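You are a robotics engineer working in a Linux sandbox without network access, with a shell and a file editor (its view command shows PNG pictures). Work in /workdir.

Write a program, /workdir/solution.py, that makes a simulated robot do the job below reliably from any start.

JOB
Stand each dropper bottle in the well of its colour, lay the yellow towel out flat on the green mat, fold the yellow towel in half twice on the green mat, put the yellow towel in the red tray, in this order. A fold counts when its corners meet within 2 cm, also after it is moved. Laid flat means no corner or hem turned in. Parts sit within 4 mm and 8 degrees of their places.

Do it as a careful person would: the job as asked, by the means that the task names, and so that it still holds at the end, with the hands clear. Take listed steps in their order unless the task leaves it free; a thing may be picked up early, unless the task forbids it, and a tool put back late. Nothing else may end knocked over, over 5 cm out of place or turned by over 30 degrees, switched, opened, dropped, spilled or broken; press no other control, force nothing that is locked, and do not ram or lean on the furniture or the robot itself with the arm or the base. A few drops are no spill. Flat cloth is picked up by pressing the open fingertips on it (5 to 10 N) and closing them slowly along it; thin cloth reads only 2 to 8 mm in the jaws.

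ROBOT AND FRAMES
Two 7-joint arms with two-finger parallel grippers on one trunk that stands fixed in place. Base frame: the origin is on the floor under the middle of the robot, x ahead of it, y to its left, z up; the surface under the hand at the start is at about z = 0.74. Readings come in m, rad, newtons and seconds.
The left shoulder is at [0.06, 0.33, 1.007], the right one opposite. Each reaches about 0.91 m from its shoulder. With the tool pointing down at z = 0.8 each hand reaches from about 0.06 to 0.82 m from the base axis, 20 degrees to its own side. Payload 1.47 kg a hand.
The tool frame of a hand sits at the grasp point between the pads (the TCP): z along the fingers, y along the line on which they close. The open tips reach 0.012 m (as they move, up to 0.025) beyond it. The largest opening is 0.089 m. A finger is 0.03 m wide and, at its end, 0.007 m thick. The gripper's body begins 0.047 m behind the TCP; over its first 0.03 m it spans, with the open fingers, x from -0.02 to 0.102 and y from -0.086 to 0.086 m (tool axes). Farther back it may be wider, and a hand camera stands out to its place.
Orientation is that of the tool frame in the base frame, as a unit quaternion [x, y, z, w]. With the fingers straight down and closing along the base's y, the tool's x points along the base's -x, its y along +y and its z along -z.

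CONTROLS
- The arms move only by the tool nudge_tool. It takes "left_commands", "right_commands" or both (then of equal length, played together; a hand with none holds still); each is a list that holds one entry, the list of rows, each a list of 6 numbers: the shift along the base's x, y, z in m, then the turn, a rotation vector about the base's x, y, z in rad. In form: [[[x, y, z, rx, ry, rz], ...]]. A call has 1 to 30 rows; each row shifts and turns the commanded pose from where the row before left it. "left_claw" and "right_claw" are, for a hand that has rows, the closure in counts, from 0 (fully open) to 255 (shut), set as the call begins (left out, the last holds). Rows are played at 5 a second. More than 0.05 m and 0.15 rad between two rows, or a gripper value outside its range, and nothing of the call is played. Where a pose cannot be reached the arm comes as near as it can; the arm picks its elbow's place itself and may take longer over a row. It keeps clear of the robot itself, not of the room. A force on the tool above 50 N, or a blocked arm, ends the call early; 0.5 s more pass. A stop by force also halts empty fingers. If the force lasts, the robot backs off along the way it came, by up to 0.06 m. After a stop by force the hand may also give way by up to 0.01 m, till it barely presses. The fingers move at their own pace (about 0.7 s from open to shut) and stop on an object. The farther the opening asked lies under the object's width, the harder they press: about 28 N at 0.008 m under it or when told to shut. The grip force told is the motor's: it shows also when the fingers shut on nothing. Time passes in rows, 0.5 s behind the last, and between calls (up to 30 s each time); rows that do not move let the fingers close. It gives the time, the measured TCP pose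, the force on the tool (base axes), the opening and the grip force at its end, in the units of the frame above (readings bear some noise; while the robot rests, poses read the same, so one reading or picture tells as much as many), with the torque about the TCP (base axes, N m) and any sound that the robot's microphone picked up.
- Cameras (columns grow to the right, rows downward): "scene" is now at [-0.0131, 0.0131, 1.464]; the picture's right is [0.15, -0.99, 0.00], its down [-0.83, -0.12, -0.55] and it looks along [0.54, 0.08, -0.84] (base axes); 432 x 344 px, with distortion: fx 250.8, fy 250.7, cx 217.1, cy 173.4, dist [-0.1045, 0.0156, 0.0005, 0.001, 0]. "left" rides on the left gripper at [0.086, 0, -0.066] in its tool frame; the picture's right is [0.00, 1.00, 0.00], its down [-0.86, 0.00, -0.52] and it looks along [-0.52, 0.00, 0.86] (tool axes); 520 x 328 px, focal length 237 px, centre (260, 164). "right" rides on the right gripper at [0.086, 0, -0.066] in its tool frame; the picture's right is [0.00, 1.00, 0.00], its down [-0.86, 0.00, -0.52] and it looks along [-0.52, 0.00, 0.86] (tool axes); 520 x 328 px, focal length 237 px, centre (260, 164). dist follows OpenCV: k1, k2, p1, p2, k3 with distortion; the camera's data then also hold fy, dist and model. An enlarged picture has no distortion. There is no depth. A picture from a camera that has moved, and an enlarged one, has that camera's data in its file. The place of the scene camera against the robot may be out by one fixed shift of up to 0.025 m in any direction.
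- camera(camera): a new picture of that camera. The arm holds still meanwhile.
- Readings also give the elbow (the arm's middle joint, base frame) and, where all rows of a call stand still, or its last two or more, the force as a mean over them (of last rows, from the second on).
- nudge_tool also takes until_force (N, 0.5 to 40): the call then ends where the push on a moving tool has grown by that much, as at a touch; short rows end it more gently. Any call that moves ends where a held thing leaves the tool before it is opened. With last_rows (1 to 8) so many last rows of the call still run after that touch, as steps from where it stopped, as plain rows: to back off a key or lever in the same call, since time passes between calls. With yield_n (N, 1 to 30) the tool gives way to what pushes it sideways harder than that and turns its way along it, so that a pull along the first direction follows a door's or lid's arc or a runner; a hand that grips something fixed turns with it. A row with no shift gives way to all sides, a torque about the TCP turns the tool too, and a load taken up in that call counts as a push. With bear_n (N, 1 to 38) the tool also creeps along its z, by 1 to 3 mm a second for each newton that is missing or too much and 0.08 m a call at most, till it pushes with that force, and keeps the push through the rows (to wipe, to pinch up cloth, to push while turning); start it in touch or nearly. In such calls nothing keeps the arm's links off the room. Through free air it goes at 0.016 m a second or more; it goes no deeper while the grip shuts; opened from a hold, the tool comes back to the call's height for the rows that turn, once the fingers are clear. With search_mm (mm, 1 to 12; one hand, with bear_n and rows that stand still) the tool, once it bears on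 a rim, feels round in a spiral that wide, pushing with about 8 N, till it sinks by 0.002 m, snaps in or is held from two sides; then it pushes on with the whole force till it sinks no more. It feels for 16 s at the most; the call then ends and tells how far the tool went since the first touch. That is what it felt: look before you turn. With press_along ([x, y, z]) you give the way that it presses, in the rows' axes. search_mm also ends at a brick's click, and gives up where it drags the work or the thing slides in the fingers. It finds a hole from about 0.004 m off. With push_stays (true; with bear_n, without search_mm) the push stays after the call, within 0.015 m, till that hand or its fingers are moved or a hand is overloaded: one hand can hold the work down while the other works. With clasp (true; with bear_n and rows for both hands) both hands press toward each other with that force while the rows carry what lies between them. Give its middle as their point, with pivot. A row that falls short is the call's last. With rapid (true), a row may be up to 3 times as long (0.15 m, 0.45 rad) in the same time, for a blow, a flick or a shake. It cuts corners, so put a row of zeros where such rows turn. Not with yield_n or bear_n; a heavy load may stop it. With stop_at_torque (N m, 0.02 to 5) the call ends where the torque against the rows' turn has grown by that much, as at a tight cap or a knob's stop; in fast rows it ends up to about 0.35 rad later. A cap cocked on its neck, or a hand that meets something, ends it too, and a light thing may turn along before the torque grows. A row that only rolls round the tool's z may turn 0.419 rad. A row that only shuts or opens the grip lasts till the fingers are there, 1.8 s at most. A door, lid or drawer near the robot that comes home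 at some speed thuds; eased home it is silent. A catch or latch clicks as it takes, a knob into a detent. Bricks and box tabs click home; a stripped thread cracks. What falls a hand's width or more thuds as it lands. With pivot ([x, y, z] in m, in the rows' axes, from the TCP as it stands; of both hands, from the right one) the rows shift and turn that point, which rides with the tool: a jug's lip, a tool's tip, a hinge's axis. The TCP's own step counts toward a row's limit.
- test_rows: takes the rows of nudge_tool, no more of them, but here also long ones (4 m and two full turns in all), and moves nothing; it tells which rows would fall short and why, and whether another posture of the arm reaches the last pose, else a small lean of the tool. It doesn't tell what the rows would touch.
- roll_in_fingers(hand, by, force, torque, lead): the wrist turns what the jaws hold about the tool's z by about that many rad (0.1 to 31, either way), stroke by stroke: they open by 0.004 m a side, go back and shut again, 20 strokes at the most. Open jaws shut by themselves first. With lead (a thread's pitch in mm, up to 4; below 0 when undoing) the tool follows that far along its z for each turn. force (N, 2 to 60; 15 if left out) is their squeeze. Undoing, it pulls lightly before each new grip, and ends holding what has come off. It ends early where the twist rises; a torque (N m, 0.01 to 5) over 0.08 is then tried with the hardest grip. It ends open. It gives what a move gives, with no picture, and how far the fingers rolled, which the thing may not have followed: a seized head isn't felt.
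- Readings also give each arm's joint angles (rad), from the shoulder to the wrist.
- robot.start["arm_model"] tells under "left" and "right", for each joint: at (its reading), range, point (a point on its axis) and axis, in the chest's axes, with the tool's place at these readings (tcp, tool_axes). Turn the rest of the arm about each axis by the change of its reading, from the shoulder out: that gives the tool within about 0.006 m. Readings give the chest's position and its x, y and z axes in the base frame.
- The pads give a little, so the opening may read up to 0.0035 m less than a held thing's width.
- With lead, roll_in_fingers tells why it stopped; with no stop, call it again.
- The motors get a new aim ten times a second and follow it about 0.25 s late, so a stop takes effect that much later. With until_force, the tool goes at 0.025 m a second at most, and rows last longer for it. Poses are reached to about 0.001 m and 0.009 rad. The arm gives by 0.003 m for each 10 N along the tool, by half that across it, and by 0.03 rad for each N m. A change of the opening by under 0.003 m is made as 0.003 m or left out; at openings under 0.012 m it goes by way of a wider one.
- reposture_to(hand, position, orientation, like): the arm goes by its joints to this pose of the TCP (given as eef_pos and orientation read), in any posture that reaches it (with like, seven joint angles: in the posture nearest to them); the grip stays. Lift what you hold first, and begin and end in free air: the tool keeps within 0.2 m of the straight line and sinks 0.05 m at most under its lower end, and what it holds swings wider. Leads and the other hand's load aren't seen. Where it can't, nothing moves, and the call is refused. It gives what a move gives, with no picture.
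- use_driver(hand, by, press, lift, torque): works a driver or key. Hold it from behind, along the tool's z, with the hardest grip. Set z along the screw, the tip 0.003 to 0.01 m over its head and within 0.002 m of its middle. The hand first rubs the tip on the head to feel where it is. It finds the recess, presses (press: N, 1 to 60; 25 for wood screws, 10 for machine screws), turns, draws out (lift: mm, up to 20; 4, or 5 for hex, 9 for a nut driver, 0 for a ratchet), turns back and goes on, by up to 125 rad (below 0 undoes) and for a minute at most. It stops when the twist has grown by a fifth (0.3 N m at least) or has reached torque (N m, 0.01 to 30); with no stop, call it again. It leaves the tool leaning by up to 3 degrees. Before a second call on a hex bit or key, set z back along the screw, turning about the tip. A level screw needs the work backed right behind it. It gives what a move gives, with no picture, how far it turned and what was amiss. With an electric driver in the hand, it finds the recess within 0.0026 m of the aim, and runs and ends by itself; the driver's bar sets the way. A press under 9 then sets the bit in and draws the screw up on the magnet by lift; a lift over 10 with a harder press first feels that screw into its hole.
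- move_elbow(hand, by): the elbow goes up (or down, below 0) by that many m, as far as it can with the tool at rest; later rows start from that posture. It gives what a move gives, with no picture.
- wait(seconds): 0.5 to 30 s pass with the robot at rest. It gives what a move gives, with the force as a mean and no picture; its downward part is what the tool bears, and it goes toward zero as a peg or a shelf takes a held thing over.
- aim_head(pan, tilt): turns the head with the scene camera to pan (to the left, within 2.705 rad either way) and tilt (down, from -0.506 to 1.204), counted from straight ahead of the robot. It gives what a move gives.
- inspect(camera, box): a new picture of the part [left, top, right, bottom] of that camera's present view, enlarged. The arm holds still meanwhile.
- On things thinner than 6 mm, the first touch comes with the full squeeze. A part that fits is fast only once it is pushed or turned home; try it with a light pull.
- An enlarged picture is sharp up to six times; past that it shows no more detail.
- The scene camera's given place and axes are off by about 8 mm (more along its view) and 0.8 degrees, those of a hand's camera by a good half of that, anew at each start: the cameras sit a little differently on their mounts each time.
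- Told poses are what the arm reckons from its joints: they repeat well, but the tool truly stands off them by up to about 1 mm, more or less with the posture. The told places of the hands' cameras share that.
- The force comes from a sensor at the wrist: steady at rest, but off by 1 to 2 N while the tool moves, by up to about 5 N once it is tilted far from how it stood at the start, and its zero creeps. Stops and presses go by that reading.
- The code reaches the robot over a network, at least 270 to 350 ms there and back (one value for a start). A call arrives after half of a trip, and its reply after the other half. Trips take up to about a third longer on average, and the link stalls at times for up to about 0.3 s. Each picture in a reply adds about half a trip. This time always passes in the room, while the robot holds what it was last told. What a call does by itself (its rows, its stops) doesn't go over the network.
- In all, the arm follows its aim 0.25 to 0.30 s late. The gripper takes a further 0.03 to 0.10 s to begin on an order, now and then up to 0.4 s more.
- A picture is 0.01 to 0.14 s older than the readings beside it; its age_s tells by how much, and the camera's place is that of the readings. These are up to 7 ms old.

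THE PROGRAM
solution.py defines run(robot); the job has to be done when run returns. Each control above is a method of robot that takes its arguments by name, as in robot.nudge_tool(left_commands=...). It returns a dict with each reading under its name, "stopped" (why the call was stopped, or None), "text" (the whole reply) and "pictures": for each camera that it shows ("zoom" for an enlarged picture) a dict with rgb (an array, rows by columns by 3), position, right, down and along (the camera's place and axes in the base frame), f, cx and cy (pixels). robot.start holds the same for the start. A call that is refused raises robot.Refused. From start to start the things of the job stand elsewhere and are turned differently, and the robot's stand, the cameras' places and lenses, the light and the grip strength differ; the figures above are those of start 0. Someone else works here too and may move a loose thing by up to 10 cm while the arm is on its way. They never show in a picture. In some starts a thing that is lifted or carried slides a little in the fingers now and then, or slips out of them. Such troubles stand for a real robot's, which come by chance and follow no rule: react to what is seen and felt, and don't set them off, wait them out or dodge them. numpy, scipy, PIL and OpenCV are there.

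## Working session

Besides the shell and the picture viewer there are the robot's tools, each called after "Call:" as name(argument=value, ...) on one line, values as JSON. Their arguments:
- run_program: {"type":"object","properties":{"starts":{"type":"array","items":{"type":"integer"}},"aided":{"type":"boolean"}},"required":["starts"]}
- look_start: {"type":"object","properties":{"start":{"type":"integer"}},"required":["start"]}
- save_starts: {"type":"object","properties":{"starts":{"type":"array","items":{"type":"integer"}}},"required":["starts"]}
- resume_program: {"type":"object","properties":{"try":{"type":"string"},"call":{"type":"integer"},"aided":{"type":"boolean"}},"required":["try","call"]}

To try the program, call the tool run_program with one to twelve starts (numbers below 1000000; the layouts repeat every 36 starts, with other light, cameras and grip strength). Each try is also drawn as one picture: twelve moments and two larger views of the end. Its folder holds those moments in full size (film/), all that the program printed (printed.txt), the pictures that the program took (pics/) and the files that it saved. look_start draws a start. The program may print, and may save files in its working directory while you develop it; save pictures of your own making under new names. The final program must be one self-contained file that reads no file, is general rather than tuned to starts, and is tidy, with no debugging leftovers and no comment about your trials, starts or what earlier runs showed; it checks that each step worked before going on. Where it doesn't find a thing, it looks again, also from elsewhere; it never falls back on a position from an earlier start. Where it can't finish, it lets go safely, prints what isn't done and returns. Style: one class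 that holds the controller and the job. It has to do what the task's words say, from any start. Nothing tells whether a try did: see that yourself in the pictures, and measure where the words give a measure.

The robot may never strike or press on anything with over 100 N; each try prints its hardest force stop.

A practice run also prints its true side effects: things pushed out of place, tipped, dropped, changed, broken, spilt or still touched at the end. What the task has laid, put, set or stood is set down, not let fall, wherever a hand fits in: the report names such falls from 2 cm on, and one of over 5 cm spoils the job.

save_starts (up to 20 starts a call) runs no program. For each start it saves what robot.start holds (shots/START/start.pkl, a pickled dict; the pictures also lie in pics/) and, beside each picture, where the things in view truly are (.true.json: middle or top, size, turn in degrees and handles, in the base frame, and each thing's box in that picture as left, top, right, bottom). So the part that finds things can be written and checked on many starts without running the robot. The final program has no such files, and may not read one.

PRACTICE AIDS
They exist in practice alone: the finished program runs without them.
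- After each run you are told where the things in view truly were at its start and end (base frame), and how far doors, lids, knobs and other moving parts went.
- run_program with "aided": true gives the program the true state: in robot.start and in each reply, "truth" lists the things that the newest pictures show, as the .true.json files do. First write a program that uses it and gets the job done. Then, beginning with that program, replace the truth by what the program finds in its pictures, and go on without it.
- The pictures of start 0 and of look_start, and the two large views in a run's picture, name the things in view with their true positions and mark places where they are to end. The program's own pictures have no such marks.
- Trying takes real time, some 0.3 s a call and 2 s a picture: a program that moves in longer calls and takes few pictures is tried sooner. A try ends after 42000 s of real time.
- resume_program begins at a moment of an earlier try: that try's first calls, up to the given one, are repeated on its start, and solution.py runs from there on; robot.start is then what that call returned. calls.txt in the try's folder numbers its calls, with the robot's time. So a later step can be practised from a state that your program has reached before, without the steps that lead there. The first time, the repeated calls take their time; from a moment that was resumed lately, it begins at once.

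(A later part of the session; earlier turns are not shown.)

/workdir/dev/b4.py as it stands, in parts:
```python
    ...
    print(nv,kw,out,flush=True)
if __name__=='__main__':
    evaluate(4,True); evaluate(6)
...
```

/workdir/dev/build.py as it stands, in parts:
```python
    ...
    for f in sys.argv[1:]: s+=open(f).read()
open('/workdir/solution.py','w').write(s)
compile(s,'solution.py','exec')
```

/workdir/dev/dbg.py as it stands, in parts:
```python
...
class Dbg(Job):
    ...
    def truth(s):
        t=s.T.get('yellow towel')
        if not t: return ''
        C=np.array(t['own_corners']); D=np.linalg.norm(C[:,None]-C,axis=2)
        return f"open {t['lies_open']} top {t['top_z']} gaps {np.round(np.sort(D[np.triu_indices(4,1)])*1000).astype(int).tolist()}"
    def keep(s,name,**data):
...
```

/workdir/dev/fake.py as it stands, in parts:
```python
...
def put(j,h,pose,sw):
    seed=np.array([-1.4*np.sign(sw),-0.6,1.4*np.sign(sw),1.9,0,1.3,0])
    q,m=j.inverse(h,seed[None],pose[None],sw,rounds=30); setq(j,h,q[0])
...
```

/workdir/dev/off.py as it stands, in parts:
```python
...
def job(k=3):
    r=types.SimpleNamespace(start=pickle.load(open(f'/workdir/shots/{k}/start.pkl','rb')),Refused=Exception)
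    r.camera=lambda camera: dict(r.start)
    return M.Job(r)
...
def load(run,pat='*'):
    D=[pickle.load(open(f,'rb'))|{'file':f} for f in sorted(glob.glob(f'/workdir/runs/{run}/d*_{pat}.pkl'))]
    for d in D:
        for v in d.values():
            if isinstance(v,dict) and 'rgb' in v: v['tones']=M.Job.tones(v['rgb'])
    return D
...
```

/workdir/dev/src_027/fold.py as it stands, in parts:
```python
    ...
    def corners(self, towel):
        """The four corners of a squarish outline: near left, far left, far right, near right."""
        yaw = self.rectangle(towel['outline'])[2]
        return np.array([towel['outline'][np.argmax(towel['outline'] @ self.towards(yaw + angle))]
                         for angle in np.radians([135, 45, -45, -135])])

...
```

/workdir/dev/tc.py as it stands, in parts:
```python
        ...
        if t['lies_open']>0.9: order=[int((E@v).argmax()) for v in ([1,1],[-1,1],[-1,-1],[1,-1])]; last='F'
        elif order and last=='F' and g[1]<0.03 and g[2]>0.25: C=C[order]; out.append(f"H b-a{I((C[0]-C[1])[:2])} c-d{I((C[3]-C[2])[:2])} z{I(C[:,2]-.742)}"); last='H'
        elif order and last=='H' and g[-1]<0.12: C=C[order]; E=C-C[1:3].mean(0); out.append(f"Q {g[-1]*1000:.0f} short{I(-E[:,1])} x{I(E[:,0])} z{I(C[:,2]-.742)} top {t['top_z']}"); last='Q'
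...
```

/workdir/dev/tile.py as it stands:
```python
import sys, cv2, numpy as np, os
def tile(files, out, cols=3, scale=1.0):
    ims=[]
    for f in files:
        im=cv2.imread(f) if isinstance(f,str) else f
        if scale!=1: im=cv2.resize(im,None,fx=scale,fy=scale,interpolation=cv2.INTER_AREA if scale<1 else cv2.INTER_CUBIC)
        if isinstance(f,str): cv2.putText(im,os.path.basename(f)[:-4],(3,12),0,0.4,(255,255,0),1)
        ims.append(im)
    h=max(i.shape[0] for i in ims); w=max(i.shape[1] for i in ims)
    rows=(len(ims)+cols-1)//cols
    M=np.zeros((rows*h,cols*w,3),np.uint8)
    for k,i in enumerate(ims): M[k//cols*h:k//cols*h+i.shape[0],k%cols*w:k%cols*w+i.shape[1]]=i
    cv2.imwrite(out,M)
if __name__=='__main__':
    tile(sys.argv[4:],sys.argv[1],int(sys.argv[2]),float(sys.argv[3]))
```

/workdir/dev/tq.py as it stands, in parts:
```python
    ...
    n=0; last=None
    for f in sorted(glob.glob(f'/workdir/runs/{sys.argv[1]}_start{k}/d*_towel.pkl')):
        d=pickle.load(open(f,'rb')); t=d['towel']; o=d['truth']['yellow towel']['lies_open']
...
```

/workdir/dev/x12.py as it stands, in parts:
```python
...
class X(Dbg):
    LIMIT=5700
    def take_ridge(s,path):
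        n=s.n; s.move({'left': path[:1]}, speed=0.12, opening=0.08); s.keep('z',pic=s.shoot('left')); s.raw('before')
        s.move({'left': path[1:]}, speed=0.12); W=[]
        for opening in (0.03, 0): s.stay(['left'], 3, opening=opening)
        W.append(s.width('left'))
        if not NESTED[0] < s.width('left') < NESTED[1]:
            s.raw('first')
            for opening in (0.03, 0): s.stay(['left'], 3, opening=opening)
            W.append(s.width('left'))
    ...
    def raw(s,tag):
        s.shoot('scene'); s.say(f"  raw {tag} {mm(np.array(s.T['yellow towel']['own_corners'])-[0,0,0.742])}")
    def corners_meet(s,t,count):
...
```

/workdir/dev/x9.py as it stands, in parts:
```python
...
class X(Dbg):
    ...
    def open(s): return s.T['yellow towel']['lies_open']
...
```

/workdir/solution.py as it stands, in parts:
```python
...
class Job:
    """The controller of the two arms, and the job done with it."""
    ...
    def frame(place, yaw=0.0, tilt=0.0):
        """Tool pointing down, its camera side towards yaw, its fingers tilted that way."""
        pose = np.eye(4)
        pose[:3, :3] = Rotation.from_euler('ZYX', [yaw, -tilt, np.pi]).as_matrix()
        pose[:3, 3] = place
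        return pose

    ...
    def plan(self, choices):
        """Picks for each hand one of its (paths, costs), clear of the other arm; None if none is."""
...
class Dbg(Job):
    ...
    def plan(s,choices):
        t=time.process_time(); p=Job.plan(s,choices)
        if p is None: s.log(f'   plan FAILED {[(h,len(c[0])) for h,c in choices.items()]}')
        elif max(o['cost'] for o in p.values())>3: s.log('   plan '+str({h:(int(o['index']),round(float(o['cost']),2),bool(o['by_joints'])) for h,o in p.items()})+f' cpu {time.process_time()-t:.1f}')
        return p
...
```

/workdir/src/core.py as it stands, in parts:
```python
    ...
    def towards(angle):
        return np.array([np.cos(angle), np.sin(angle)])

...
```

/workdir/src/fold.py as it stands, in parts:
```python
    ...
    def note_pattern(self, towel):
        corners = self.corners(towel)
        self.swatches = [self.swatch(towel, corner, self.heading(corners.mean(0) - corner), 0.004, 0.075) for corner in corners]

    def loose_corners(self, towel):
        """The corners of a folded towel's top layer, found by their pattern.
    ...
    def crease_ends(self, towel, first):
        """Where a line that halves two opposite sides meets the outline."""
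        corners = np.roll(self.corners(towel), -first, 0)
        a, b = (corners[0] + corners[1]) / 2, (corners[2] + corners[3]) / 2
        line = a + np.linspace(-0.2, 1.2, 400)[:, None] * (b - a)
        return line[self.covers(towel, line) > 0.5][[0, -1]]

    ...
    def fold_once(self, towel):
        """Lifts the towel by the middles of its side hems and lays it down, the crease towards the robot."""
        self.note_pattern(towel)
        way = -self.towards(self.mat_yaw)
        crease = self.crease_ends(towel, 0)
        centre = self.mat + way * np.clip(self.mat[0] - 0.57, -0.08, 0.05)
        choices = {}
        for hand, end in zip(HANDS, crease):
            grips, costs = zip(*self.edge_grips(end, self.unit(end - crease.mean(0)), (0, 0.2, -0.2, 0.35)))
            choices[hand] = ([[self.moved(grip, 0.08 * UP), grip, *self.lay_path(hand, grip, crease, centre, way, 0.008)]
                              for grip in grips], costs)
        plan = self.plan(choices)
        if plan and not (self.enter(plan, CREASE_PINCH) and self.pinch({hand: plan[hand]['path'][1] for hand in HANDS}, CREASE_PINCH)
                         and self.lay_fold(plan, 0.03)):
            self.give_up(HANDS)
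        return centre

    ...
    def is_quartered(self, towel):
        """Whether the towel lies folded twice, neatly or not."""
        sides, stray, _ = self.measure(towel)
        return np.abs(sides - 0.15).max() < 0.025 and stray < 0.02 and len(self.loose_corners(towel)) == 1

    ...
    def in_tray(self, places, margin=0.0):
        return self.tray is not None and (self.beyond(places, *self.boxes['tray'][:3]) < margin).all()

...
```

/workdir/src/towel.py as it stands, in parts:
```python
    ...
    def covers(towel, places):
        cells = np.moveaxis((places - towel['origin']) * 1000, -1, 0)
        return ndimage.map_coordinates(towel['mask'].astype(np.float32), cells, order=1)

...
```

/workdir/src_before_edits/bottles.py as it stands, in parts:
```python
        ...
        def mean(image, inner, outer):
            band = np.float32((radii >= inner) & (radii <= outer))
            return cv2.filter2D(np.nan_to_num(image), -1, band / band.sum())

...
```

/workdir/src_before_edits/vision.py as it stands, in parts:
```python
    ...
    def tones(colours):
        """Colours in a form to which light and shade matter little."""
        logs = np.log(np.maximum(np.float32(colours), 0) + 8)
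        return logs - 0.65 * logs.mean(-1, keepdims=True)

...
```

```bash
cd /workdir/dev && cat > ta.py <<'EOF'
"acceptance features for quartered towels"
from off import *
from scipy.spatial.distance import cdist
from multiprocessing import Pool
def one(run):
    j=job(3); out=[]; order=None; prev=None
    for f in sorted(glob.glob(run+'/d*_towel.pkl')):
        d=pickle.load(open(f,'rb')); T=d['truth'].get('yellow towel'); t=d['towel']
        if not T or 'geo' not in d or 'picture' not in t: continue
        j.mat,j.mat_size,j.mat_yaw,j.mat_z,j.wall_y=d['geo']; j.mount=d['mount']; t.setdefault('height',j.mat_z+0.002)
        C=np.array(T['own_corners']); g=cdist(C,C).max()
        if T['lies_open']>0.9:
            E=C[:,:2]-C[:,:2].mean(0); order=[int((E@v).argmax()) for v in ([1,1],[-1,1],[-1,-1],[1,-1])]; flat=t; prev='F'; continue
        if order is None or g>0.045 or t['area']>0.031: prev='H' if 0.46<T['lies_open']<0.53 else None; continue
        for u in (flat,t): u['picture']['tones']=j.tones(u['picture']['rgb'])
        j.note_pattern(flat)
        if not j.is_quartered(t): prev=None; continue
        c,=j.loose_corners(t); C=C[order]
        out2=j.towards(c['inward']+np.pi/4); side=j.towards(c['inward']-np.pi/4)
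        def length(by):
            line=c['place']+by*side+np.arange(-0.04,0.2,0.0005)[:,None]*out2; k=np.flatnonzero(j.covers(t,line)>0.5); return (k[-1]*0.0005-0.04, k[0]*0.0005-0.04)
        L=np.array([length(by) for by in (0.015,0.07,0.125)])
        E=(C[:,:2]-c['place'])
        out.append(dict(run=os.path.basename(run),n=d['n'],fresh=prev=='H',gap=g,est=c['gap'],L=L,along=E@out2,across=E@side,z=C[:,2]-0.742,top=T['top_z'],done=j.in_tray(t['middle']) if False else None,area=t['area'])); prev='Q'
    return out
if __name__=='__main__':
    runs=[r for p in sys.argv[1:] for r in sorted(glob.glob(f'/workdir/runs/{p}_start*'))]
    R=sum(Pool(6).map(one,runs),[]); pickle.dump(R,open('ta.pkl','wb'))
    I=lambda v:str(np.round(np.asarray(v)*1000).astype(int).tolist()).replace(' ','')
    for r in R: print(r['run'][:3]+r['run'][9:],'F' if r['fresh'] else ' ','gap',I(r['gap']),'est',I(r['est']),'spine',I(r['L'][:,0]),'tip',I(r['L'][:,1]),'al',I(r['along']),'ac',I(r['across']),'z',I(r['z']))
EOF
nproc; time python3 ta.py 028 029 037 2>&1 | grep " F \|Error" | head -60
```

```text
2
0280 F gap 25 est 13 spine [141,140,137] tip [-14,-16,-18] al [3,-12,-10,7] ac [8,1,6,0] z [21,3,1,2]
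0281 F gap 12 est 7 spine [147,145,144] tip [-8,-8,-9] al [1,-6,-7,4] ac [-1,1,8,5] z [6,6,3,1]
02817 F gap 20 est 6 spine [148,148,150] tip [-4,-4,-5] al [-4,-6,-6,12] ac [-2,-1,3,-5] z [8,3,2,3]
02818 F gap 15 est 4 spine [148,148,149] tip [-5,-5,-5] al [0,-5,-3,9] ac [0,1,3,7] z [7,5,1,1]
02822 F gap 19 est 18 spine [149,148,148] tip [-8,-5,-4] al [3,5,-7,7] ac [3,3,15,12] z [16,14,6,1]
02824 F gap 19 est 17 spine [147,148,147] tip [-10,-8,-5] al [-1,-10,-9,8] ac [0,10,14,4] z [11,1,1,1]
0284 F gap 15 est 17 spine [146,143,140] tip [-13,-14,-14] al [-2,-11,-5,3] ac [1,11,10,7] z [5,7,1,2]
02913 F gap 18 est 14 spine [146,148,149] tip [-8,-4,-4] al [-1,-8,-4,9] ac [0,8,11,3] z [6,2,1,1]
02919 F gap 22 est 25 spine [124,140,132] tip [-18,-20,-22] al [3,-14,-11,4] ac [0,13,12,8] z [1,8,1,3]
03720 F gap 16 est 13 spine [146,143,140] tip [-12,-13,-12] al [-2,-11,-11,5] ac [0,7,4,6] z [6,3,1,1]
03726 F gap 15 est 2 spine [148,148,148] tip [-4,-4,-6] al [0,-1,0,10] ac [0,1,5,6] z [10,9,3,1]
03728 F gap 21 est 13 spine [144,143,141] tip [-10,-9,-10] al [0,-9,-7,12] ac [3,9,14,6] z [11,4,1,1]
03732 F gap 27 est 22 spine [143,141,137] tip [-14,-16,-16] al [6,-12,-13,0] ac [5,12,16,17] z [20,13,5,1]
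03741 F gap 24 est 14 spine [144,144,142] tip [-10,-12,-10] al [2,-10,-11,-1] ac [4,6,21,21] z [13,1,1,1]
03749 F gap 23 est 4 spine [150,149,148] tip [-4,-4,-4] al [1,-5,-2,18] ac [0,-2,0,-3] z [6,2,1,1]
real	1m31.591s
user	2m37.373s
sys	0m0.825s
```

```bash
cd /workdir/dev && cat > td.py <<'EOF'
"fold 1 offsets against fold 2 offsets"
from off import *
I=lambda v:str(np.round(np.asarray(v)*1000).astype(int).tolist()).replace(' ','')
for p in sys.argv[1:]:
  for run in sorted(glob.glob(f'/workdir/runs/{p}_start*')):
    order=None; last=None
    for f in sorted(glob.glob(run+'/d*_towel.pkl')):
        d=pickle.load(open(f,'rb')); t=d['truth'].get('yellow towel')
        if not t: continue
        C=np.array(t['own_corners']); E=C[:,:2]-C[:,:2].mean(0); D=np.linalg.norm(C[:,None]-C,axis=2); g=np.sort(D[np.triu_indices(4,1)])
        if t['lies_open']>0.9: order=[int((E@v).argmax()) for v in ([1,1],[-1,1],[-1,-1],[1,-1])]; last='F'
        elif order and last in('F','H') and g[1]<0.03 and g[2]>0.25: C=C[order]; h=f"H b-a{I((C[0]-C[1])[:2])} c-d{I((C[3]-C[2])[:2])}"; last='H'
        elif order and last=='H':
            C=C[order]; print(os.path.basename(run).replace('_start',' '),h,f"-> gap {g[-1]*1000:.0f} b-a{I((C[0]-C[1]))} c-d{I((C[3]-C[2]))} a-d{I(C[1]-C[2])}"); last='Q'
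        elif last=='Q' and g[-1]<0.05: C=C[order]; print('      next',f"gap {g[-1]*1000:.0f} b-a{I((C[0]-C[1]))} c-d{I((C[3]-C[2]))}") if len(sys.argv)==2 else 0; last=None
        else: last=None
EOF
python3 td.py 027 028 029 037
```

```text
028 0 H b-a[-6,-13] c-d[1,-2] -> gap 25 b-a[-9,-15,18] c-d[4,-17,1] a-d[5,2,2]
028 1 H b-a[1,-5] c-d[0,-2] -> gap 12 b-a[2,-7,0] c-d[3,-11,-2] a-d[7,-1,3]
028 17 H b-a[-1,3] c-d[2,5] -> gap 20 b-a[1,-2,5] c-d[7,-19,1] a-d[3,-1,1]
028 18 H b-a[2,-2] c-d[1,1] -> gap 15 b-a[1,-5,2] c-d[-4,-11,0] a-d[2,2,4]
028 22 H b-a[1,5] c-d[0,3] -> gap 19 b-a[0,2,2] c-d[3,-14,-5] a-d[12,-12,8]
028 24 H b-a[5,-3] c-d[0,-2] -> gap 19 b-a[9,-9,10] c-d[9,-17,0] a-d[4,1,0]
028 4 H b-a[4,-1] c-d[8,-8] -> gap 15 b-a[10,-9,-2] c-d[3,-8,1] a-d[-1,6,6]
029 13 H b-a[0,-1] c-d[5,3] -> gap 18 b-a[7,-8,4] c-d[6,-14,0] a-d[3,4,1]
029 14 H b-a[8,-6] c-d[2,-6] -> gap 294 b-a[17,-6,-2] c-d[232,-111,-2] a-d[193,180,-2]
029 19 H b-a[1,7] c-d[5,5] -> gap 22 b-a[15,-15,-7] c-d[6,-15,2] a-d[-1,2,7]
029 25 H b-a[3,1] c-d[3,7] -> gap 99 b-a[64,-38,10] c-d[70,-66,12] a-d[0,3,1]
029 29 H b-a[-1,-2] c-d[1,3] -> gap 52 b-a[0,-6,10] c-d[4,-12,-3] a-d[38,-29,-5]
029 3 H b-a[1,6] c-d[5,7] -> gap 110 b-a[69,-39,-1] c-d[85,-64,0] a-d[-2,3,1]
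037 20 H b-a[2,6] c-d[3,7] -> gap 16 b-a[7,-9,3] c-d[-1,-16,0] a-d[-3,0,2]
037 20 H b-a[0,2] c-d[1,7] -> gap 57 b-a[-2,1,7] c-d[20,-45,2] a-d[-4,5,0]
037 26 H b-a[1,0] c-d[1,1] -> gap 15 b-a[1,-1,1] c-d[-1,-10,-2] a-d[4,1,6]
037 28 H b-a[1,-1] c-d[5,1] -> gap 21 b-a[6,-9,7] c-d[7,-19,0] a-d[5,2,3]
037 31 H b-a[-2,1] c-d[1,3] -> gap 183 b-a[2,0,1] c-d[4,4,3] a-d[51,175,0]
037 32 H b-a[-1,-12] c-d[1,-2] -> gap 27 b-a[7,-18,7] c-d[-1,-13,-4] a-d[4,-1,8]
037 40 H b-a[3,-7] c-d[-1,1] -> gap 193 b-a[33,-17,0] c-d[2,-4,1] a-d[10,189,0]
037 41 H b-a[-1,-7] c-d[1,-2] -> gap 24 b-a[0,-12,12] c-d[-1,-10,0] a-d[15,-3,0]
037 49 H b-a[1,2] c-d[0,8] -> gap 23 b-a[-2,-5,4] c-d[2,-21,0] a-d[2,2,1]
037 49 H b-a[1,-2] c-d[-7,12] -> gap 290 b-a[7,5,2] c-d[232,-89,-5] a-d[169,190,-14]
037 54 H b-a[1,-1] c-d[-3,5] -> gap 54 b-a[1,-3,0] c-d[-12,-27,-3] a-d[41,-22,-3]
```

```bash
cd /workdir && python3 - <<'EOF'
p='src/fold.py'; s=open(p).read()
s=s.replace("""        crease = self.crease_ends(towel, 0)
        centre = self.mat + way""","""        crease = self.crease_ends(towel, 0) + np.outer([1, -1], self.SKEW * way)
        centre = self.mat + way""")
open(p,'w').write(s)
p='dev/x12.py'; s=open(p).read()
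s=s.replace("    LIMIT=5700\n","    LIMIT=5700; SKEW=0.003\n"); open(p,'w').write(s)
EOF
python3 dev/build.py dev/x12.py
cd dev && cat > t12.py <<'EOF'
from fake import *
src=open('/workdir/solution.py').read(); m=types.ModuleType('x'); exec(compile(src,'x','exec'),m.__dict__)
D=load('037_start26','towel'); j=m.X(job(26).robot); j.log=lambda x:None; j.state=dict(j.state); j.keep=lambda *a,**k:None
for h,p,sw in (('left',[0.33,0.3,1.08],0.7),('right',[0.33,-0.4,1.08],0.0)): put(j,h,j.frame(p),sw)
def enter(plan,o=None): print([(h[0],v['path'][1][:3,3]) for h,v in sorted(plan.items())]); return False
j.enter=enter; j.give_up=lambda h:None; j.clutter=.03
d=[d for d in D if d['towel']['area']>0.086][-1]; j.mat,j.mat_size,j.mat_yaw,j.mat_z,j.wall_y=d['geo']; j.mount=d['mount']; t=d['towel']; t['picture']['tones']=j.tones(t['picture']['rgb']); print(j.corners(t)); m.Job.fold_once(j,t)
EOF
python3 t12.py
```

```text
[[ 0.4621  0.1609]
 [ 0.7533  0.1735]
 [ 0.7596 -0.1207]
 [ 0.4656 -0.1304]]
[('l', array([0.6052, 0.1553, 0.7654])), ('r', array([ 0.6151, -0.1106,  0.7654]))]
```

Call:
run_program(starts=[0,1,3,4,5,6,7,11,17,24,30,19], aided=true)

```text
start 0: the program ran to its end; ended at 547 s after 267 calls; force stops 0; side effects: none; picture: runs/040_start0/film.png
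truly, at the start (base frame, m): red dropper bottle middle [0.434, 0.471, 0.778], turned 129.0 degrees; orange dropper bottle middle [0.402, 0.359, 0.778], turned 118.0 degrees; yellow dropper bottle middle [0.45, 0.289, 0.778], turned -50.0 degrees; green dropper bottle middle [0.285, 0.342, 0.778], turned -100.0 degrees; teal dropper bottle middle [0.523, 0.469, 0.778], turned 25.0 degrees; blue dropper bottle middle [0.337, 0.426, 0.778], turned 87.0 degrees; purple dropper bottle middle [0.336, 0.343, 0.778], turned 2.0 degrees; pink dropper bottle middle [0.473, 0.356, 0.778], turned 156.0 degrees; brown dropper bottle middle [0.441, 0.404, 0.778], turned -90.0 degrees; black dropper bottle middle [0.363, 0.297, 0.778], turned -128.0 degrees; white dropper bottle middle [0.334, 0.503, 0.778], turned 18.0 degrees; yellow towel middle [0.359, -0.244, 0.759], its own corners [[0.313, -0.342, 0.742], [0.366, -0.305, 0.741], [0.362, -0.2, 0.741], [0.278, -0.277, 0.748]], 18% lying open; green mat top [0.46, 0.075, 0.742], turned -90.0 degrees; red tray top [0.7, -0.244, 0.744], turned -57.0 degrees; bottle stand middle [0.58, 0.35, 0.767], turned -90.0 degrees; red tray middle [0.7, -0.244, 0.754], turned -57.0 degrees
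truly, at the end (base frame, m): red dropper bottle middle [0.434, 0.471, 0.778], turned 129.0 degrees; orange dropper bottle middle [0.402, 0.359, 0.778], turned 118.0 degrees; yellow dropper bottle middle [0.45, 0.289, 0.778], turned -50.0 degrees; green dropper bottle middle [0.285, 0.342, 0.778], turned -100.0 degrees; teal dropper bottle middle [0.523, 0.469, 0.778], turned 25.0 degrees; purple dropper bottle middle [0.336, 0.343, 0.778], turned 2.0 degrees; pink dropper bottle middle [0.473, 0.356, 0.778], turned 156.0 degrees; brown dropper bottle middle [0.441, 0.404, 0.778], turned -90.0 degrees; black dropper bottle middle [0.363, 0.297, 0.778], turned -128.0 degrees; white dropper bottle middle [0.334, 0.503, 0.778], turned 18.0 degrees; yellow towel middle [0.501, 0.053, 0.746], its own corners [[0.639, 0.037, 0.747], [0.659, 0.14, 0.742], [0.37, 0.189, 0.743], [0.363, 0.067, 0.747]], 67% lying open; green mat top [0.46, 0.075, 0.742], turned -90.0 degrees; red tray top [0.7, -0.244, 0.744], turned -57.0 degrees; bottle stand middle [0.58, 0.35, 0.767], turned -90.0 degrees

start 1: the program ran to its end; ended at 644 s after 288 calls; force stops 0; side effects: none; picture: runs/040_start1/film.png
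truly, at the start (base frame, m): red dropper bottle middle [0.519, 0.328, 0.778], turned -107.0 degrees; orange dropper bottle middle [0.546, 0.418, 0.778], turned -169.0 degrees; yellow dropper bottle middle [0.623, 0.335, 0.778], turned -80.0 degrees; green dropper bottle middle [0.442, 0.255, 0.778], turned 98.0 degrees; teal dropper bottle middle [0.433, 0.43, 0.778], turned 172.0 degrees; blue dropper bottle middle [0.733, 0.437, 0.778], turned -58.0 degrees; purple dropper bottle middle [0.613, 0.261, 0.778], turned -118.0 degrees; pink dropper bottle middle [0.402, 0.333, 0.778], turned -119.0 degrees; brown dropper bottle middle [0.547, 0.265, 0.778], turned -115.0 degrees; black dropper bottle middle [0.455, 0.337, 0.778], turned -101.0 degrees; white dropper bottle middle [0.496, 0.246, 0.778], turned 82.0 degrees; yellow towel middle [0.51, -0.241, 0.759], its own corners [[0.429, -0.307, 0.741], [0.498, -0.282, 0.741], [0.526, -0.274, 0.786], [0.436, -0.213, 0.749]], 21% lying open; green mat top [0.61, 0.025, 0.742], turned -90.0 degrees; red tray top [0.794, -0.308, 0.744], turned -61.0 degrees
truly, at the end (base frame, m): red dropper bottle middle [0.519, 0.328, 0.778], turned -107.0 degrees; orange dropper bottle middle [0.546, 0.418, 0.778], turned -169.0 degrees; yellow dropper bottle middle [0.623, 0.335, 0.778], turned -80.0 degrees; green dropper bottle middle [0.442, 0.255, 0.778], turned 98.0 degrees; teal dropper bottle middle [0.433, 0.43, 0.778], turned 172.0 degrees; blue dropper bottle middle [0.733, 0.437, 0.778], turned -58.0 degrees; purple dropper bottle middle [0.613, 0.261, 0.778], turned -118.0 degrees; pink dropper bottle middle [0.402, 0.333, 0.778], turned -119.0 degrees; brown dropper bottle middle [0.547, 0.265, 0.778], turned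 -115.0 degrees; black dropper bottle middle [0.455, 0.337, 0.778], turned -101.0 degrees; white dropper bottle middle [0.496, 0.246, 0.778], turned 82.0 degrees; yellow towel middle [0.539, -0.053, 0.746], its own corners [[0.609, 0.028, 0.749], [0.597, 0.026, 0.747], [0.61, 0.002, 0.75], [0.614, 0.009, 0.743]], 28% lying open; green mat top [0.61, 0.025, 0.742], turned -90.0 degrees; red tray top [0.794, -0.308, 0.744], turned -61.0 degrees

start 3: the program ran to its end; ended at 511 s after 230 calls; force stops 1, the hardest at 75 N; side effects: none; picture: runs/040_start3/film.png
truly, at the start (base frame, m): red dropper bottle middle [0.637, 0.43, 0.778], turned 75.0 degrees; orange dropper bottle middle [0.332, 0.297, 0.778], turned -13.0 degrees; yellow dropper bottle middle [0.333, 0.414, 0.778], turned -136.0 degrees; green dropper bottle middle [0.337, 0.246, 0.778], turned 53.0 degrees; teal dropper bottle middle [0.525, 0.245, 0.778], turned 69.0 degrees; blue dropper bottle middle [0.337, 0.358, 0.778], turned 118.0 degrees; purple dropper bottle middle [0.514, 0.328, 0.778], turned -27.0 degrees; pink dropper bottle middle [0.391, 0.246, 0.778], turned 159.0 degrees; brown dropper bottle middle [0.464, 0.357, 0.778], turned 56.0 degrees; black dropper bottle middle [0.465, 0.283, 0.778], turned -74.0 degrees; white dropper bottle middle [0.466, 0.417, 0.778], turned -85.0 degrees; yellow towel middle [0.404, -0.219, 0.758], its own corners [[0.319, -0.287, 0.741], [0.387, -0.262, 0.741], [0.425, -0.241, 0.792], [0.327, -0.19, 0.755]], 19% lying open; green mat top [0.51, 0.025, 0.742], turned -90.0 degrees; red tray top [0.65, -0.285, 0.744], turned -90.0 degrees; bottle stand middle [0.63, 0.3, 0.767], turned -90.0 degrees
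truly, at the end (base frame, m): red dropper bottle middle [0.637, 0.43, 0.778], turned 75.0 degrees; orange dropper bottle middle [0.332, 0.297, 0.778], turned -13.0 degrees; yellow dropper bottle middle [0.333, 0.414, 0.778], turned -136.0 degrees; green dropper bottle middle [0.337, 0.246, 0.778], turned 53.0 degrees; teal dropper bottle middle [0.525, 0.245, 0.778], turned 69.0 degrees; blue dropper bottle middle [0.337, 0.358, 0.778], turned 118.0 degrees; purple dropper bottle middle [0.514, 0.328, 0.778], turned -27.0 degrees; pink dropper bottle middle [0.391, 0.246, 0.778], turned 159.0 degrees; brown dropper bottle middle [0.464, 0.357, 0.778], turned 56.0 degrees; black dropper bottle middle [0.465, 0.283, 0.778], turned -74.0 degrees; white dropper bottle middle [0.466, 0.417, 0.778], turned -85.0 degrees; yellow towel middle [0.457, -0.005, 0.751], its own corners [[0.631, 0.017, 0.747], [0.411, 0.096, 0.745], [0.341, -0.06, 0.743], [0.492, -0.129, 0.748]], 57% lying open; green mat top [0.51, 0.025, 0.742], turned -90.0 degrees; red tray top [0.65, -0.285, 0.744], turned -90.0 degrees; bottle stand middle [0.63, 0.3, 0.767], turned -90.0 degrees

start 4: the program ran to its end; ended at 553 s after 261 calls; force stops 0; side effects: none; picture: runs/040_start4/film.png
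truly, at the start (base frame, m): red dropper bottle middle [0.649, 0.422, 0.778], turned 78.0 degrees; orange dropper bottle middle [0.68, 0.325, 0.778], turned 135.0 degrees; yellow dropper bottle middle [0.558, 0.332, 0.778], turned -135.0 degrees; green dropper bottle middle [0.763, 0.532, 0.778], turned -2.0 degrees; teal dropper bottle middle [0.56, 0.489, 0.778], turned 125.0 degrees; blue dropper bottle middle [0.588, 0.433, 0.778], turned -115.0 degrees; purple dropper bottle middle [0.478, 0.491, 0.778], turned 53.0 degrees; pink dropper bottle middle [0.468, 0.336, 0.778], turned 138.0 degrees; brown dropper bottle middle [0.638, 0.495, 0.778], turned 138.0 degrees; black dropper bottle middle [0.49, 0.388, 0.778], turned 178.0 degrees; white dropper bottle middle [0.584, 0.557, 0.778], turned 120.0 degrees; yellow towel middle [0.57, -0.155, 0.758], its own corners [[0.481, -0.218, 0.741], [0.548, -0.2, 0.741], [0.58, -0.161, 0.785], [0.488, -0.13, 0.77]], 21% lying open; green mat top [0.66, 0.125, 0.742], turned -90.0 degrees; red tray top [0.841, -0.21, 0.744], turned -76.0 degrees
truly, at the end (base frame, m): red dropper bottle middle [0.649, 0.422, 0.778], turned 78.0 degrees; orange dropper bottle middle [0.68, 0.325, 0.778], turned 135.0 degrees; yellow dropper bottle middle [0.558, 0.332, 0.778], turned -135.0 degrees; green dropper bottle middle [0.763, 0.532, 0.778], turned -2.0 degrees; teal dropper bottle middle [0.56, 0.489, 0.778], turned 125.0 degrees; purple dropper bottle middle [0.478, 0.491, 0.778], turned 53.0 degrees; pink dropper bottle middle [0.468, 0.336, 0.778], turned 138.0 degrees; brown dropper bottle middle [0.638, 0.495, 0.778], turned 138.0 degrees; black dropper bottle middle [0.49, 0.388, 0.778], turned 178.0 degrees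; white dropper bottle middle [0.584, 0.557, 0.778], turned 120.0 degrees; yellow towel middle [0.583, 0.148, 0.751], its own corners [[0.522, -0.03, 0.747], [0.752, 0.098, 0.744], [0.569, 0.324, 0.744], [0.511, 0.248, 0.743]], 57% lying open; green mat top [0.66, 0.125, 0.742], turned -90.0 degrees; red tray top [0.841, -0.21, 0.744], turned -76.0 degrees

start 5: the program ran to its end; ended at 660 s after 315 calls; force stops 0; side effects: none; picture: runs/040_start5/film.png
truly, at the start (base frame, m): red dropper bottle middle [0.216, 0.239, 0.778], turned -6.0 degrees; orange dropper bottle middle [0.244, 0.368, 0.778], turned -54.0 degrees; yellow dropper bottle middle [0.309, 0.412, 0.778], turned 176.0 degrees; green dropper bottle middle [0.374, 0.357, 0.778], turned 13.0 degrees; teal dropper bottle middle [0.537, 0.418, 0.778], turned -140.0 degrees; blue dropper bottle middle [0.209, 0.302, 0.778], turned -87.0 degrees; purple dropper bottle middle [0.369, 0.254, 0.778], turned 15.0 degrees; pink dropper bottle middle [0.421, 0.389, 0.778], turned -73.0 degrees; brown dropper bottle middle [0.315, 0.345, 0.778], turned 62.0 degrees; black dropper bottle middle [0.427, 0.32, 0.778], turned -160.0 degrees; white dropper bottle middle [0.285, 0.289, 0.778], turned -49.0 degrees; yellow towel middle [0.317, -0.28, 0.756], its own corners [[0.242, -0.353, 0.741], [0.305, -0.321, 0.741], [0.329, -0.268, 0.79], [0.219, -0.265, 0.747]], 20% lying open; green mat top [0.41, 0.025, 0.742], turned -90.0 degrees; red tray top [0.58, -0.315, 0.744], turned -95.0 degrees; bottle stand middle [0.53, 0.3, 0.767], turned -90.0 degrees
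truly, at the end (base frame, m): red dropper bottle middle [0.216, 0.239, 0.778], turned -6.0 degrees; orange dropper bottle middle [0.244, 0.368, 0.778], turned -54.0 degrees; yellow dropper bottle middle [0.309, 0.412, 0.778], turned 176.0 degrees; green dropper bottle middle [0.374, 0.357, 0.778], turned 13.0 degrees; teal dropper bottle middle [0.537, 0.418, 0.778], turned -140.0 degrees; blue dropper bottle middle [0.209, 0.302, 0.778], turned -87.0 degrees; purple dropper bottle middle [0.369, 0.254, 0.778], turned 15.0 degrees; pink dropper bottle middle [0.421, 0.389, 0.778], turned -73.0 degrees; brown dropper bottle middle [0.315, 0.345, 0.778], turned 62.0 degrees; black dropper bottle middle [0.427, 0.32, 0.778], turned -160.0 degrees; white dropper bottle middle [0.285, 0.289, 0.778], turned -49.0 degrees; yellow towel middle [0.576, -0.316, 0.759], its own corners [[0.638, -0.267, 0.784], [0.647, -0.264, 0.797], [0.645, -0.256, 0.793], [0.648, -0.258, 0.789]], 24% lying open; green mat top [0.41, 0.025, 0.742], turned -90.0 degrees; red tray top [0.579, -0.377, 0.744], turned -94.0 degrees; bottle stand middle [0.53, 0.3, 0.767], turned -90.0 degrees; red tray middle [0.579, -0.377, 0.754], turned -94.0 degrees

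start 6: the program ran to its end; ended at 815 s after 389 calls; force stops 0; side effects: none; picture: runs/040_start6/film.png
truly, at the start (base frame, m): red dropper bottle middle [0.424, 0.382, 0.778], turned -132.0 degrees; orange dropper bottle middle [0.581, 0.364, 0.778], turned -59.0 degrees; yellow dropper bottle middle [0.522, 0.394, 0.778], turned 161.0 degrees; green dropper bottle middle [0.426, 0.328, 0.778], turned -48.0 degrees; teal dropper bottle middle [0.497, 0.45, 0.778], turned -10.0 degrees; blue dropper bottle middle [0.484, 0.503, 0.778], turned -91.0 degrees; purple dropper bottle middle [0.451, 0.444, 0.778], turned 84.0 degrees; pink dropper bottle middle [0.58, 0.492, 0.778], turned -22.0 degrees; brown dropper bottle middle [0.482, 0.345, 0.778], turned 154.0 degrees; black dropper bottle middle [0.416, 0.275, 0.778], turned 25.0 degrees; white dropper bottle middle [0.531, 0.507, 0.778], turned 52.0 degrees; yellow towel middle [0.515, -0.177, 0.758], its own corners [[0.456, -0.272, 0.741], [0.517, -0.233, 0.741], [0.519, -0.157, 0.769], [0.452, -0.13, 0.759]], 20% lying open; green mat top [0.61, 0.125, 0.742], turned -90.0 degrees; red tray top [0.812, -0.208, 0.744], turned -84.0 degrees
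truly, at the end (base frame, m): red dropper bottle middle [0.424, 0.382, 0.778], turned -132.0 degrees; orange dropper bottle middle [0.581, 0.364, 0.778], turned -59.0 degrees; yellow dropper bottle middle [0.522, 0.394, 0.778], turned 161.0 degrees; green dropper bottle middle [0.426, 0.328, 0.778], turned -48.0 degrees; teal dropper bottle middle [0.497, 0.45, 0.778], turned -10.0 degrees; blue dropper bottle middle [0.484, 0.503, 0.778], turned -91.0 degrees; purple dropper bottle middle [0.451, 0.444, 0.778], turned 84.0 degrees; pink dropper bottle middle [0.58, 0.492, 0.778], turned -22.0 degrees; brown dropper bottle middle [0.482, 0.345, 0.778], turned 154.0 degrees; black dropper bottle middle [0.413, 0.276, 0.778], turned 24.0 degrees; white dropper bottle middle [0.531, 0.507, 0.778], turned 52.0 degrees; yellow towel middle [0.601, 0.127, 0.743], its own corners [[0.749, -0.02, 0.745], [0.748, 0.275, 0.745], [0.454, 0.273, 0.743], [0.464, -0.015, 0.744]], 99% lying open; green mat top [0.61, 0.125, 0.742], turned -90.0 degrees; red tray top [0.812, -0.208, 0.744], turned -84.0 degrees

start 7: the program ran to its end; ended at 558 s after 256 calls; force stops 0; side effects: none; picture: runs/040_start7/film.png
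truly, at the start (base frame, m): red dropper bottle middle [0.604, 0.47, 0.778], turned 114.0 degrees; orange dropper bottle middle [0.507, 0.357, 0.778], turned 118.0 degrees; yellow dropper bottle middle [0.54, 0.309, 0.778], turned -2.0 degrees; green dropper bottle middle [0.536, 0.415, 0.778], turned 39.0 degrees; teal dropper bottle middle [0.601, 0.313, 0.778], turned -116.0 degrees; blue dropper bottle middle [0.473, 0.477, 0.778], turned -56.0 degrees; purple dropper bottle middle [0.687, 0.471, 0.778], turned -126.0 degrees; pink dropper bottle middle [0.48, 0.299, 0.778], turned -113.0 degrees; brown dropper bottle middle [0.623, 0.388, 0.778], turned 160.0 degrees; black dropper bottle middle [0.672, 0.319, 0.778], turned -80.0 degrees; white dropper bottle middle [0.532, 0.485, 0.778], turned 53.0 degrees; yellow towel middle [0.565, -0.231, 0.755], its own corners [[0.474, -0.314, 0.741], [0.545, -0.3, 0.741], [0.596, -0.176, 0.741], [0.468, -0.229, 0.742]], 26% lying open; green mat top [0.66, 0.075, 0.742], turned -90.0 degrees; red tray top [0.823, -0.279, 0.744], turned -83.0 degrees; bottle stand middle [0.78, 0.35, 0.767], turned -90.0 degrees
truly, at the end (base frame, m): orange dropper bottle middle [0.507, 0.357, 0.778], turned 118.0 degrees; yellow dropper bottle middle [0.54, 0.309, 0.778], turned -2.0 degrees; green dropper bottle middle [0.536, 0.415, 0.778], turned 39.0 degrees; teal dropper bottle middle [0.601, 0.313, 0.778], turned -116.0 degrees; blue dropper bottle middle [0.473, 0.477, 0.778], turned -56.0 degrees; purple dropper bottle middle [0.687, 0.471, 0.778], turned -126.0 degrees; pink dropper bottle middle [0.48, 0.299, 0.778], turned -113.0 degrees; brown dropper bottle middle [0.623, 0.388, 0.778], turned 160.0 degrees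; black dropper bottle middle [0.672, 0.319, 0.778], turned -80.0 degrees; white dropper bottle middle [0.532, 0.485, 0.778], turned 53.0 degrees; yellow towel middle [0.816, -0.276, 0.748], its own corners [[0.868, -0.191, 0.745], [0.864, -0.189, 0.748], [0.866, -0.194, 0.75], [0.871, -0.196, 0.745]], 26% lying open; green mat top [0.66, 0.075, 0.742], turned -90.0 degrees; red tray top [0.823, -0.279, 0.744], turned -83.0 degrees; red tray middle [0.823, -0.279, 0.754], turned -83.0 degrees

start 11: the program ran to its end; ended at 714 s after 347 calls; force stops 0; side effects: none; picture: runs/040_start11/film.png
truly, at the start (base frame, m): red dropper bottle middle [0.473, 0.321, 0.778], turned -16.0 degrees; orange dropper bottle middle [0.663, 0.492, 0.778], turned 76.0 degrees; yellow dropper bottle middle [0.545, 0.416, 0.778], turned -14.0 degrees; green dropper bottle middle [0.403, 0.324, 0.778], turned -101.0 degrees; teal dropper bottle middle [0.386, 0.487, 0.778], turned -86.0 degrees; blue dropper bottle middle [0.444, 0.483, 0.778], turned 89.0 degrees; purple dropper bottle middle [0.544, 0.467, 0.778], turned 9.0 degrees; pink dropper bottle middle [0.539, 0.29, 0.778], turned 37.0 degrees; brown dropper bottle middle [0.522, 0.354, 0.778], turned 129.0 degrees; black dropper bottle middle [0.467, 0.406, 0.778], turned 160.0 degrees; white dropper bottle middle [0.416, 0.367, 0.778], turned -3.0 degrees; yellow towel middle [0.439, -0.233, 0.758], its own corners [[0.396, -0.337, 0.741], [0.46, -0.301, 0.745], [0.441, -0.199, 0.741], [0.354, -0.272, 0.749]], 23% lying open; green mat top [0.56, 0.075, 0.742], turned -90.0 degrees; red tray top [0.735, -0.246, 0.744], turned -75.0 degrees; bottle stand middle [0.68, 0.35, 0.767],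 turned -90.0 degrees; red tray middle [0.735, -0.246, 0.754], turned -75.0 degrees
truly, at the end (base frame, m): red dropper bottle middle [0.473, 0.321, 0.778], turned -16.0 degrees; orange dropper bottle middle [0.663, 0.492, 0.778], turned 76.0 degrees; yellow dropper bottle middle [0.545, 0.416, 0.778], turned -14.0 degrees; green dropper bottle middle [0.403, 0.324, 0.778], turned -101.0 degrees; blue dropper bottle middle [0.444, 0.483, 0.778], turned 89.0 degrees; purple dropper bottle middle [0.544, 0.467, 0.778], turned 9.0 degrees; pink dropper bottle middle [0.539, 0.29, 0.778], turned 37.0 degrees; brown dropper bottle middle [0.522, 0.354, 0.778], turned 129.0 degrees; black dropper bottle middle [0.467, 0.406, 0.778], turned 160.0 degrees; white dropper bottle middle [0.416, 0.367, 0.778], turned -3.0 degrees; yellow towel middle [0.552, 0.079, 0.744], its own corners [[0.698, -0.073, 0.748], [0.702, 0.224, 0.745], [0.407, 0.224, 0.743], [0.404, -0.064, 0.744]], 100% lying open; green mat top [0.56, 0.075, 0.742], turned -90.0 degrees; red tray top [0.735, -0.246, 0.744], turned -75.0 degrees

start 17: the program ran to its end; ended at 501 s after 230 calls; force stops 0; side effects: none; picture: runs/040_start17/film.png
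truly, at the start (base frame, m): red dropper bottle middle [0.672, 0.436, 0.778], turned 166.0 degrees; orange dropper bottle middle [0.554, 0.282, 0.778], turned 145.0 degrees; yellow dropper bottle middle [0.618, 0.386, 0.778], turned 174.0 degrees; green dropper bottle middle [0.496, 0.299, 0.778], turned -175.0 degrees; teal dropper bottle middle [0.665, 0.227, 0.778], turned 25.0 degrees; blue dropper bottle middle [0.608, 0.269, 0.778], turned 134.0 degrees; purple dropper bottle middle [0.667, 0.294, 0.778], turned -83.0 degrees; pink dropper bottle middle [0.473, 0.398, 0.778], turned 92.0 degrees; brown dropper bottle middle [0.552, 0.366, 0.778], turned 114.0 degrees; black dropper bottle middle [0.536, 0.431, 0.778], turned 148.0 degrees; white dropper bottle middle [0.621, 0.335, 0.778], turned 105.0 degrees; yellow towel middle [0.551, -0.275, 0.755], its own corners [[0.453, -0.335, 0.741], [0.526, -0.321, 0.741], [0.565, -0.272, 0.766], [0.476, -0.249, 0.764]], 22% lying open; green mat top [0.66, 0.025, 0.742], turned -90.0 degrees; red tray top [0.844, -0.307, 0.744], turned -90.0 degrees
truly, at the end (base frame, m): red dropper bottle middle [0.672, 0.436, 0.778], turned 166.0 degrees; orange dropper bottle middle [0.554, 0.282, 0.778], turned 145.0 degrees; yellow dropper bottle middle [0.618, 0.386, 0.778], turned 174.0 degrees; green dropper bottle middle [0.496, 0.299, 0.778], turned -175.0 degrees; teal dropper bottle middle [0.665, 0.227, 0.778], turned 25.0 degrees; blue dropper bottle middle [0.608, 0.269, 0.778], turned 134.0 degrees; purple dropper bottle middle [0.667, 0.294, 0.778], turned -83.0 degrees; pink dropper bottle middle [0.473, 0.398, 0.778], turned 92.0 degrees; brown dropper bottle middle [0.552, 0.366, 0.778], turned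 114.0 degrees; black dropper bottle middle [0.536, 0.431, 0.778], turned 148.0 degrees; white dropper bottle middle [0.621, 0.335, 0.778], turned 105.0 degrees; yellow towel middle [0.68, -0.022, 0.751], its own corners [[0.713, -0.153, 0.743], [0.622, -0.101, 0.745], [0.694, 0.163, 0.744], [0.572, -0.076, 0.743]], 38% lying open; green mat top [0.66, 0.025, 0.742], turned -90.0 degrees; red tray top [0.847, -0.312, 0.744], turned -89.0 degrees

start 24: the program ran to its end; ended at 655 s after 328 calls; force stops 0; side effects: none; picture: runs/040_start24/film.png
truly, at the start (base frame, m): red dropper bottle middle [0.449, 0.436, 0.778], turned 125.0 degrees; orange dropper bottle middle [0.36, 0.538, 0.778], turned 147.0 degrees; yellow dropper bottle middle [0.531, 0.358, 0.778], turned -101.0 degrees; green dropper bottle middle [0.332, 0.328, 0.778], turned 136.0 degrees; teal dropper bottle middle [0.437, 0.32, 0.778], turned -118.0 degrees; blue dropper bottle middle [0.456, 0.533, 0.778], turned -124.0 degrees; purple dropper bottle middle [0.326, 0.381, 0.778], turned 135.0 degrees; pink dropper bottle middle [0.376, 0.473, 0.778], turned 169.0 degrees; brown dropper bottle middle [0.423, 0.484, 0.778], turned -7.0 degrees; black dropper bottle middle [0.586, 0.536, 0.778], turned 54.0 degrees; white dropper bottle middle [0.483, 0.376, 0.778], turned 79.0 degrees; yellow towel middle [0.385, -0.158, 0.757], its own corners [[0.324, -0.256, 0.741], [0.387, -0.231, 0.741], [0.402, -0.121, 0.741], [0.292, -0.133, 0.741]], 23% lying open; green mat top [0.51, 0.125, 0.742], turned -90.0 degrees; red tray top [0.772, -0.169, 0.744], turned -57.0 degrees; bottle stand middle [0.63, 0.4, 0.767], turned -90.0 degrees
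truly, at the end (base frame, m): red dropper bottle middle [0.449, 0.436, 0.778], turned 125.0 degrees; orange dropper bottle middle [0.36, 0.538, 0.778], turned 147.0 degrees; yellow dropper bottle middle [0.531, 0.358, 0.778], turned -101.0 degrees; green dropper bottle middle [0.332, 0.328, 0.778], turned 136.0 degrees; teal dropper bottle middle [0.437, 0.32, 0.778], turned -118.0 degrees; blue dropper bottle middle [0.456, 0.533, 0.778], turned -124.0 degrees; purple dropper bottle middle [0.326, 0.381, 0.778], turned 135.0 degrees; brown dropper bottle middle [0.423, 0.484, 0.778], turned -7.0 degrees; black dropper bottle middle [0.586, 0.536, 0.778], turned 54.0 degrees; white dropper bottle middle [0.483, 0.376, 0.778], turned 79.0 degrees; yellow towel middle [0.524, 0.12, 0.744], its own corners [[0.381, 0.273, 0.743], [0.377, -0.013, 0.743], [0.667, -0.032, 0.746], [0.675, 0.26, 0.743]], 100% lying open; green mat top [0.51, 0.125, 0.742], turned -90.0 degrees; red tray top [0.772, -0.169, 0.744], turned -57.0 degrees

start 30: the program ran to its end; ended at 525 s after 247 calls; force stops 0; side effects: none; picture: runs/040_start30/film.png
truly, at the start (base frame, m): red dropper bottle middle [0.394, 0.278, 0.778], turned 8.0 degrees; orange dropper bottle middle [0.469, 0.436, 0.778], turned -174.0 degrees; yellow dropper bottle middle [0.532, 0.419, 0.778], turned -110.0 degrees; green dropper bottle middle [0.573, 0.353, 0.778], turned -101.0 degrees; teal dropper bottle middle [0.54, 0.278, 0.778], turned -116.0 degrees; blue dropper bottle middle [0.365, 0.397, 0.778], turned -42.0 degrees; purple dropper bottle middle [0.473, 0.367, 0.778], turned -5.0 degrees; pink dropper bottle middle [0.451, 0.24, 0.778], turned -6.0 degrees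; brown dropper bottle middle [0.534, 0.222, 0.778], turned -61.0 degrees; black dropper bottle middle [0.483, 0.294, 0.778], turned 122.0 degrees; white dropper bottle middle [0.389, 0.325, 0.778], turned 8.0 degrees; yellow towel middle [0.438, -0.22, 0.759], its own corners [[0.362, -0.3, 0.741], [0.427, -0.273, 0.741], [0.457, -0.178, 0.741], [0.335, -0.205, 0.772]], 18% lying open; green mat top [0.56, 0.025, 0.742], turned -90.0 degrees; red tray top [0.763, -0.296, 0.744], turned -65.0 degrees; bottle stand middle [0.68, 0.3, 0.767], turned -90.0 degrees
truly, at the end (base frame, m): red dropper bottle middle [0.394, 0.278, 0.778], turned 8.0 degrees; orange dropper bottle middle [0.469, 0.436, 0.778], turned -174.0 degrees; yellow dropper bottle middle [0.532, 0.419, 0.778], turned -110.0 degrees; green dropper bottle middle [0.573, 0.353, 0.778], turned -101.0 degrees; teal dropper bottle middle [0.54, 0.278, 0.778], turned -116.0 degrees; blue dropper bottle middle [0.365, 0.397, 0.778], turned -42.0 degrees; purple dropper bottle middle [0.473, 0.367, 0.778], turned -5.0 degrees; pink dropper bottle middle [0.451, 0.24, 0.778], turned -6.0 degrees; brown dropper bottle middle [0.534, 0.222, 0.778], turned -61.0 degrees; black dropper bottle middle [0.483, 0.294, 0.778], turned 122.0 degrees; white dropper bottle middle [0.389, 0.325, 0.778], turned 8.0 degrees; yellow towel middle [0.76, -0.293, 0.748], its own corners [[0.79, -0.202, 0.745], [0.789, -0.2, 0.753], [0.785, -0.194, 0.749], [0.78, -0.197, 0.745]], 27% lying open; green mat top [0.56, 0.025, 0.742], turned -90.0 degrees; red tray top [0.763, -0.296, 0.744], turned -65.0 degrees; red tray middle [0.763, -0.296, 0.754], turned -65.0 degrees

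start 19: the program ran to its end; ended at 685 s after 306 calls; force stops 0; side effects: none; picture: runs/040_start19/film.png
truly, at the start (base frame, m): red dropper bottle middle [0.513, 0.408, 0.778], turned -6.0 degrees; orange dropper bottle middle [0.735, 0.475, 0.778], turned -103.0 degrees; yellow dropper bottle middle [0.572, 0.295, 0.778], turned 176.0 degrees; green dropper bottle middle [0.625, 0.367, 0.778], turned -50.0 degrees; teal dropper bottle middle [0.512, 0.341, 0.778], turned -105.0 degrees; blue dropper bottle middle [0.491, 0.497, 0.778], turned 50.0 degrees; purple dropper bottle middle [0.572, 0.363, 0.778], turned -33.0 degrees; pink dropper bottle middle [0.565, 0.423, 0.778], turned 72.0 degrees; brown dropper bottle middle [0.451, 0.41, 0.778], turned 106.0 degrees; black dropper bottle middle [0.521, 0.29, 0.778], turned -116.0 degrees; white dropper bottle middle [0.687, 0.473, 0.778], turned 154.0 degrees; yellow towel middle [0.509, -0.189, 0.756], its own corners [[0.448, -0.288, 0.741], [0.511, -0.251, 0.741], [0.505, -0.154, 0.758], [0.422, -0.208, 0.76]], 22% lying open; green mat top [0.61, 0.075, 0.742], turned -90.0 degrees; red tray top [0.806, -0.253, 0.744], turned -80.0 degrees
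truly, at the end (base frame, m): red dropper bottle middle [0.513, 0.408, 0.778], turned -6.0 degrees; orange dropper bottle middle [0.735, 0.475, 0.778], turned -103.0 degrees; yellow dropper bottle middle [0.572, 0.295, 0.778], turned 176.0 degrees; green dropper bottle middle [0.625, 0.367, 0.778], turned -50.0 degrees; teal dropper bottle middle [0.512, 0.341, 0.778], turned -105.0 degrees; blue dropper bottle middle [0.491, 0.497, 0.778], turned 50.0 degrees; purple dropper bottle middle [0.572, 0.363, 0.778], turned -33.0 degrees; pink dropper bottle middle [0.565, 0.423, 0.778], turned 72.0 degrees; brown dropper bottle middle [0.451, 0.41, 0.778], turned 106.0 degrees; black dropper bottle middle [0.521, 0.29, 0.778], turned -116.0 degrees; white dropper bottle middle [0.687, 0.473, 0.778], turned 154.0 degrees; yellow towel middle [0.794, -0.249, 0.749], its own corners [[0.832, -0.163, 0.745], [0.826, -0.155, 0.745], [0.833, -0.159, 0.747], [0.833, -0.161, 0.751]], 26% lying open; green mat top [0.61, 0.075, 0.742], turned -90.0 degrees; red tray top [0.806, -0.253, 0.744], turned -80.0 degrees
```

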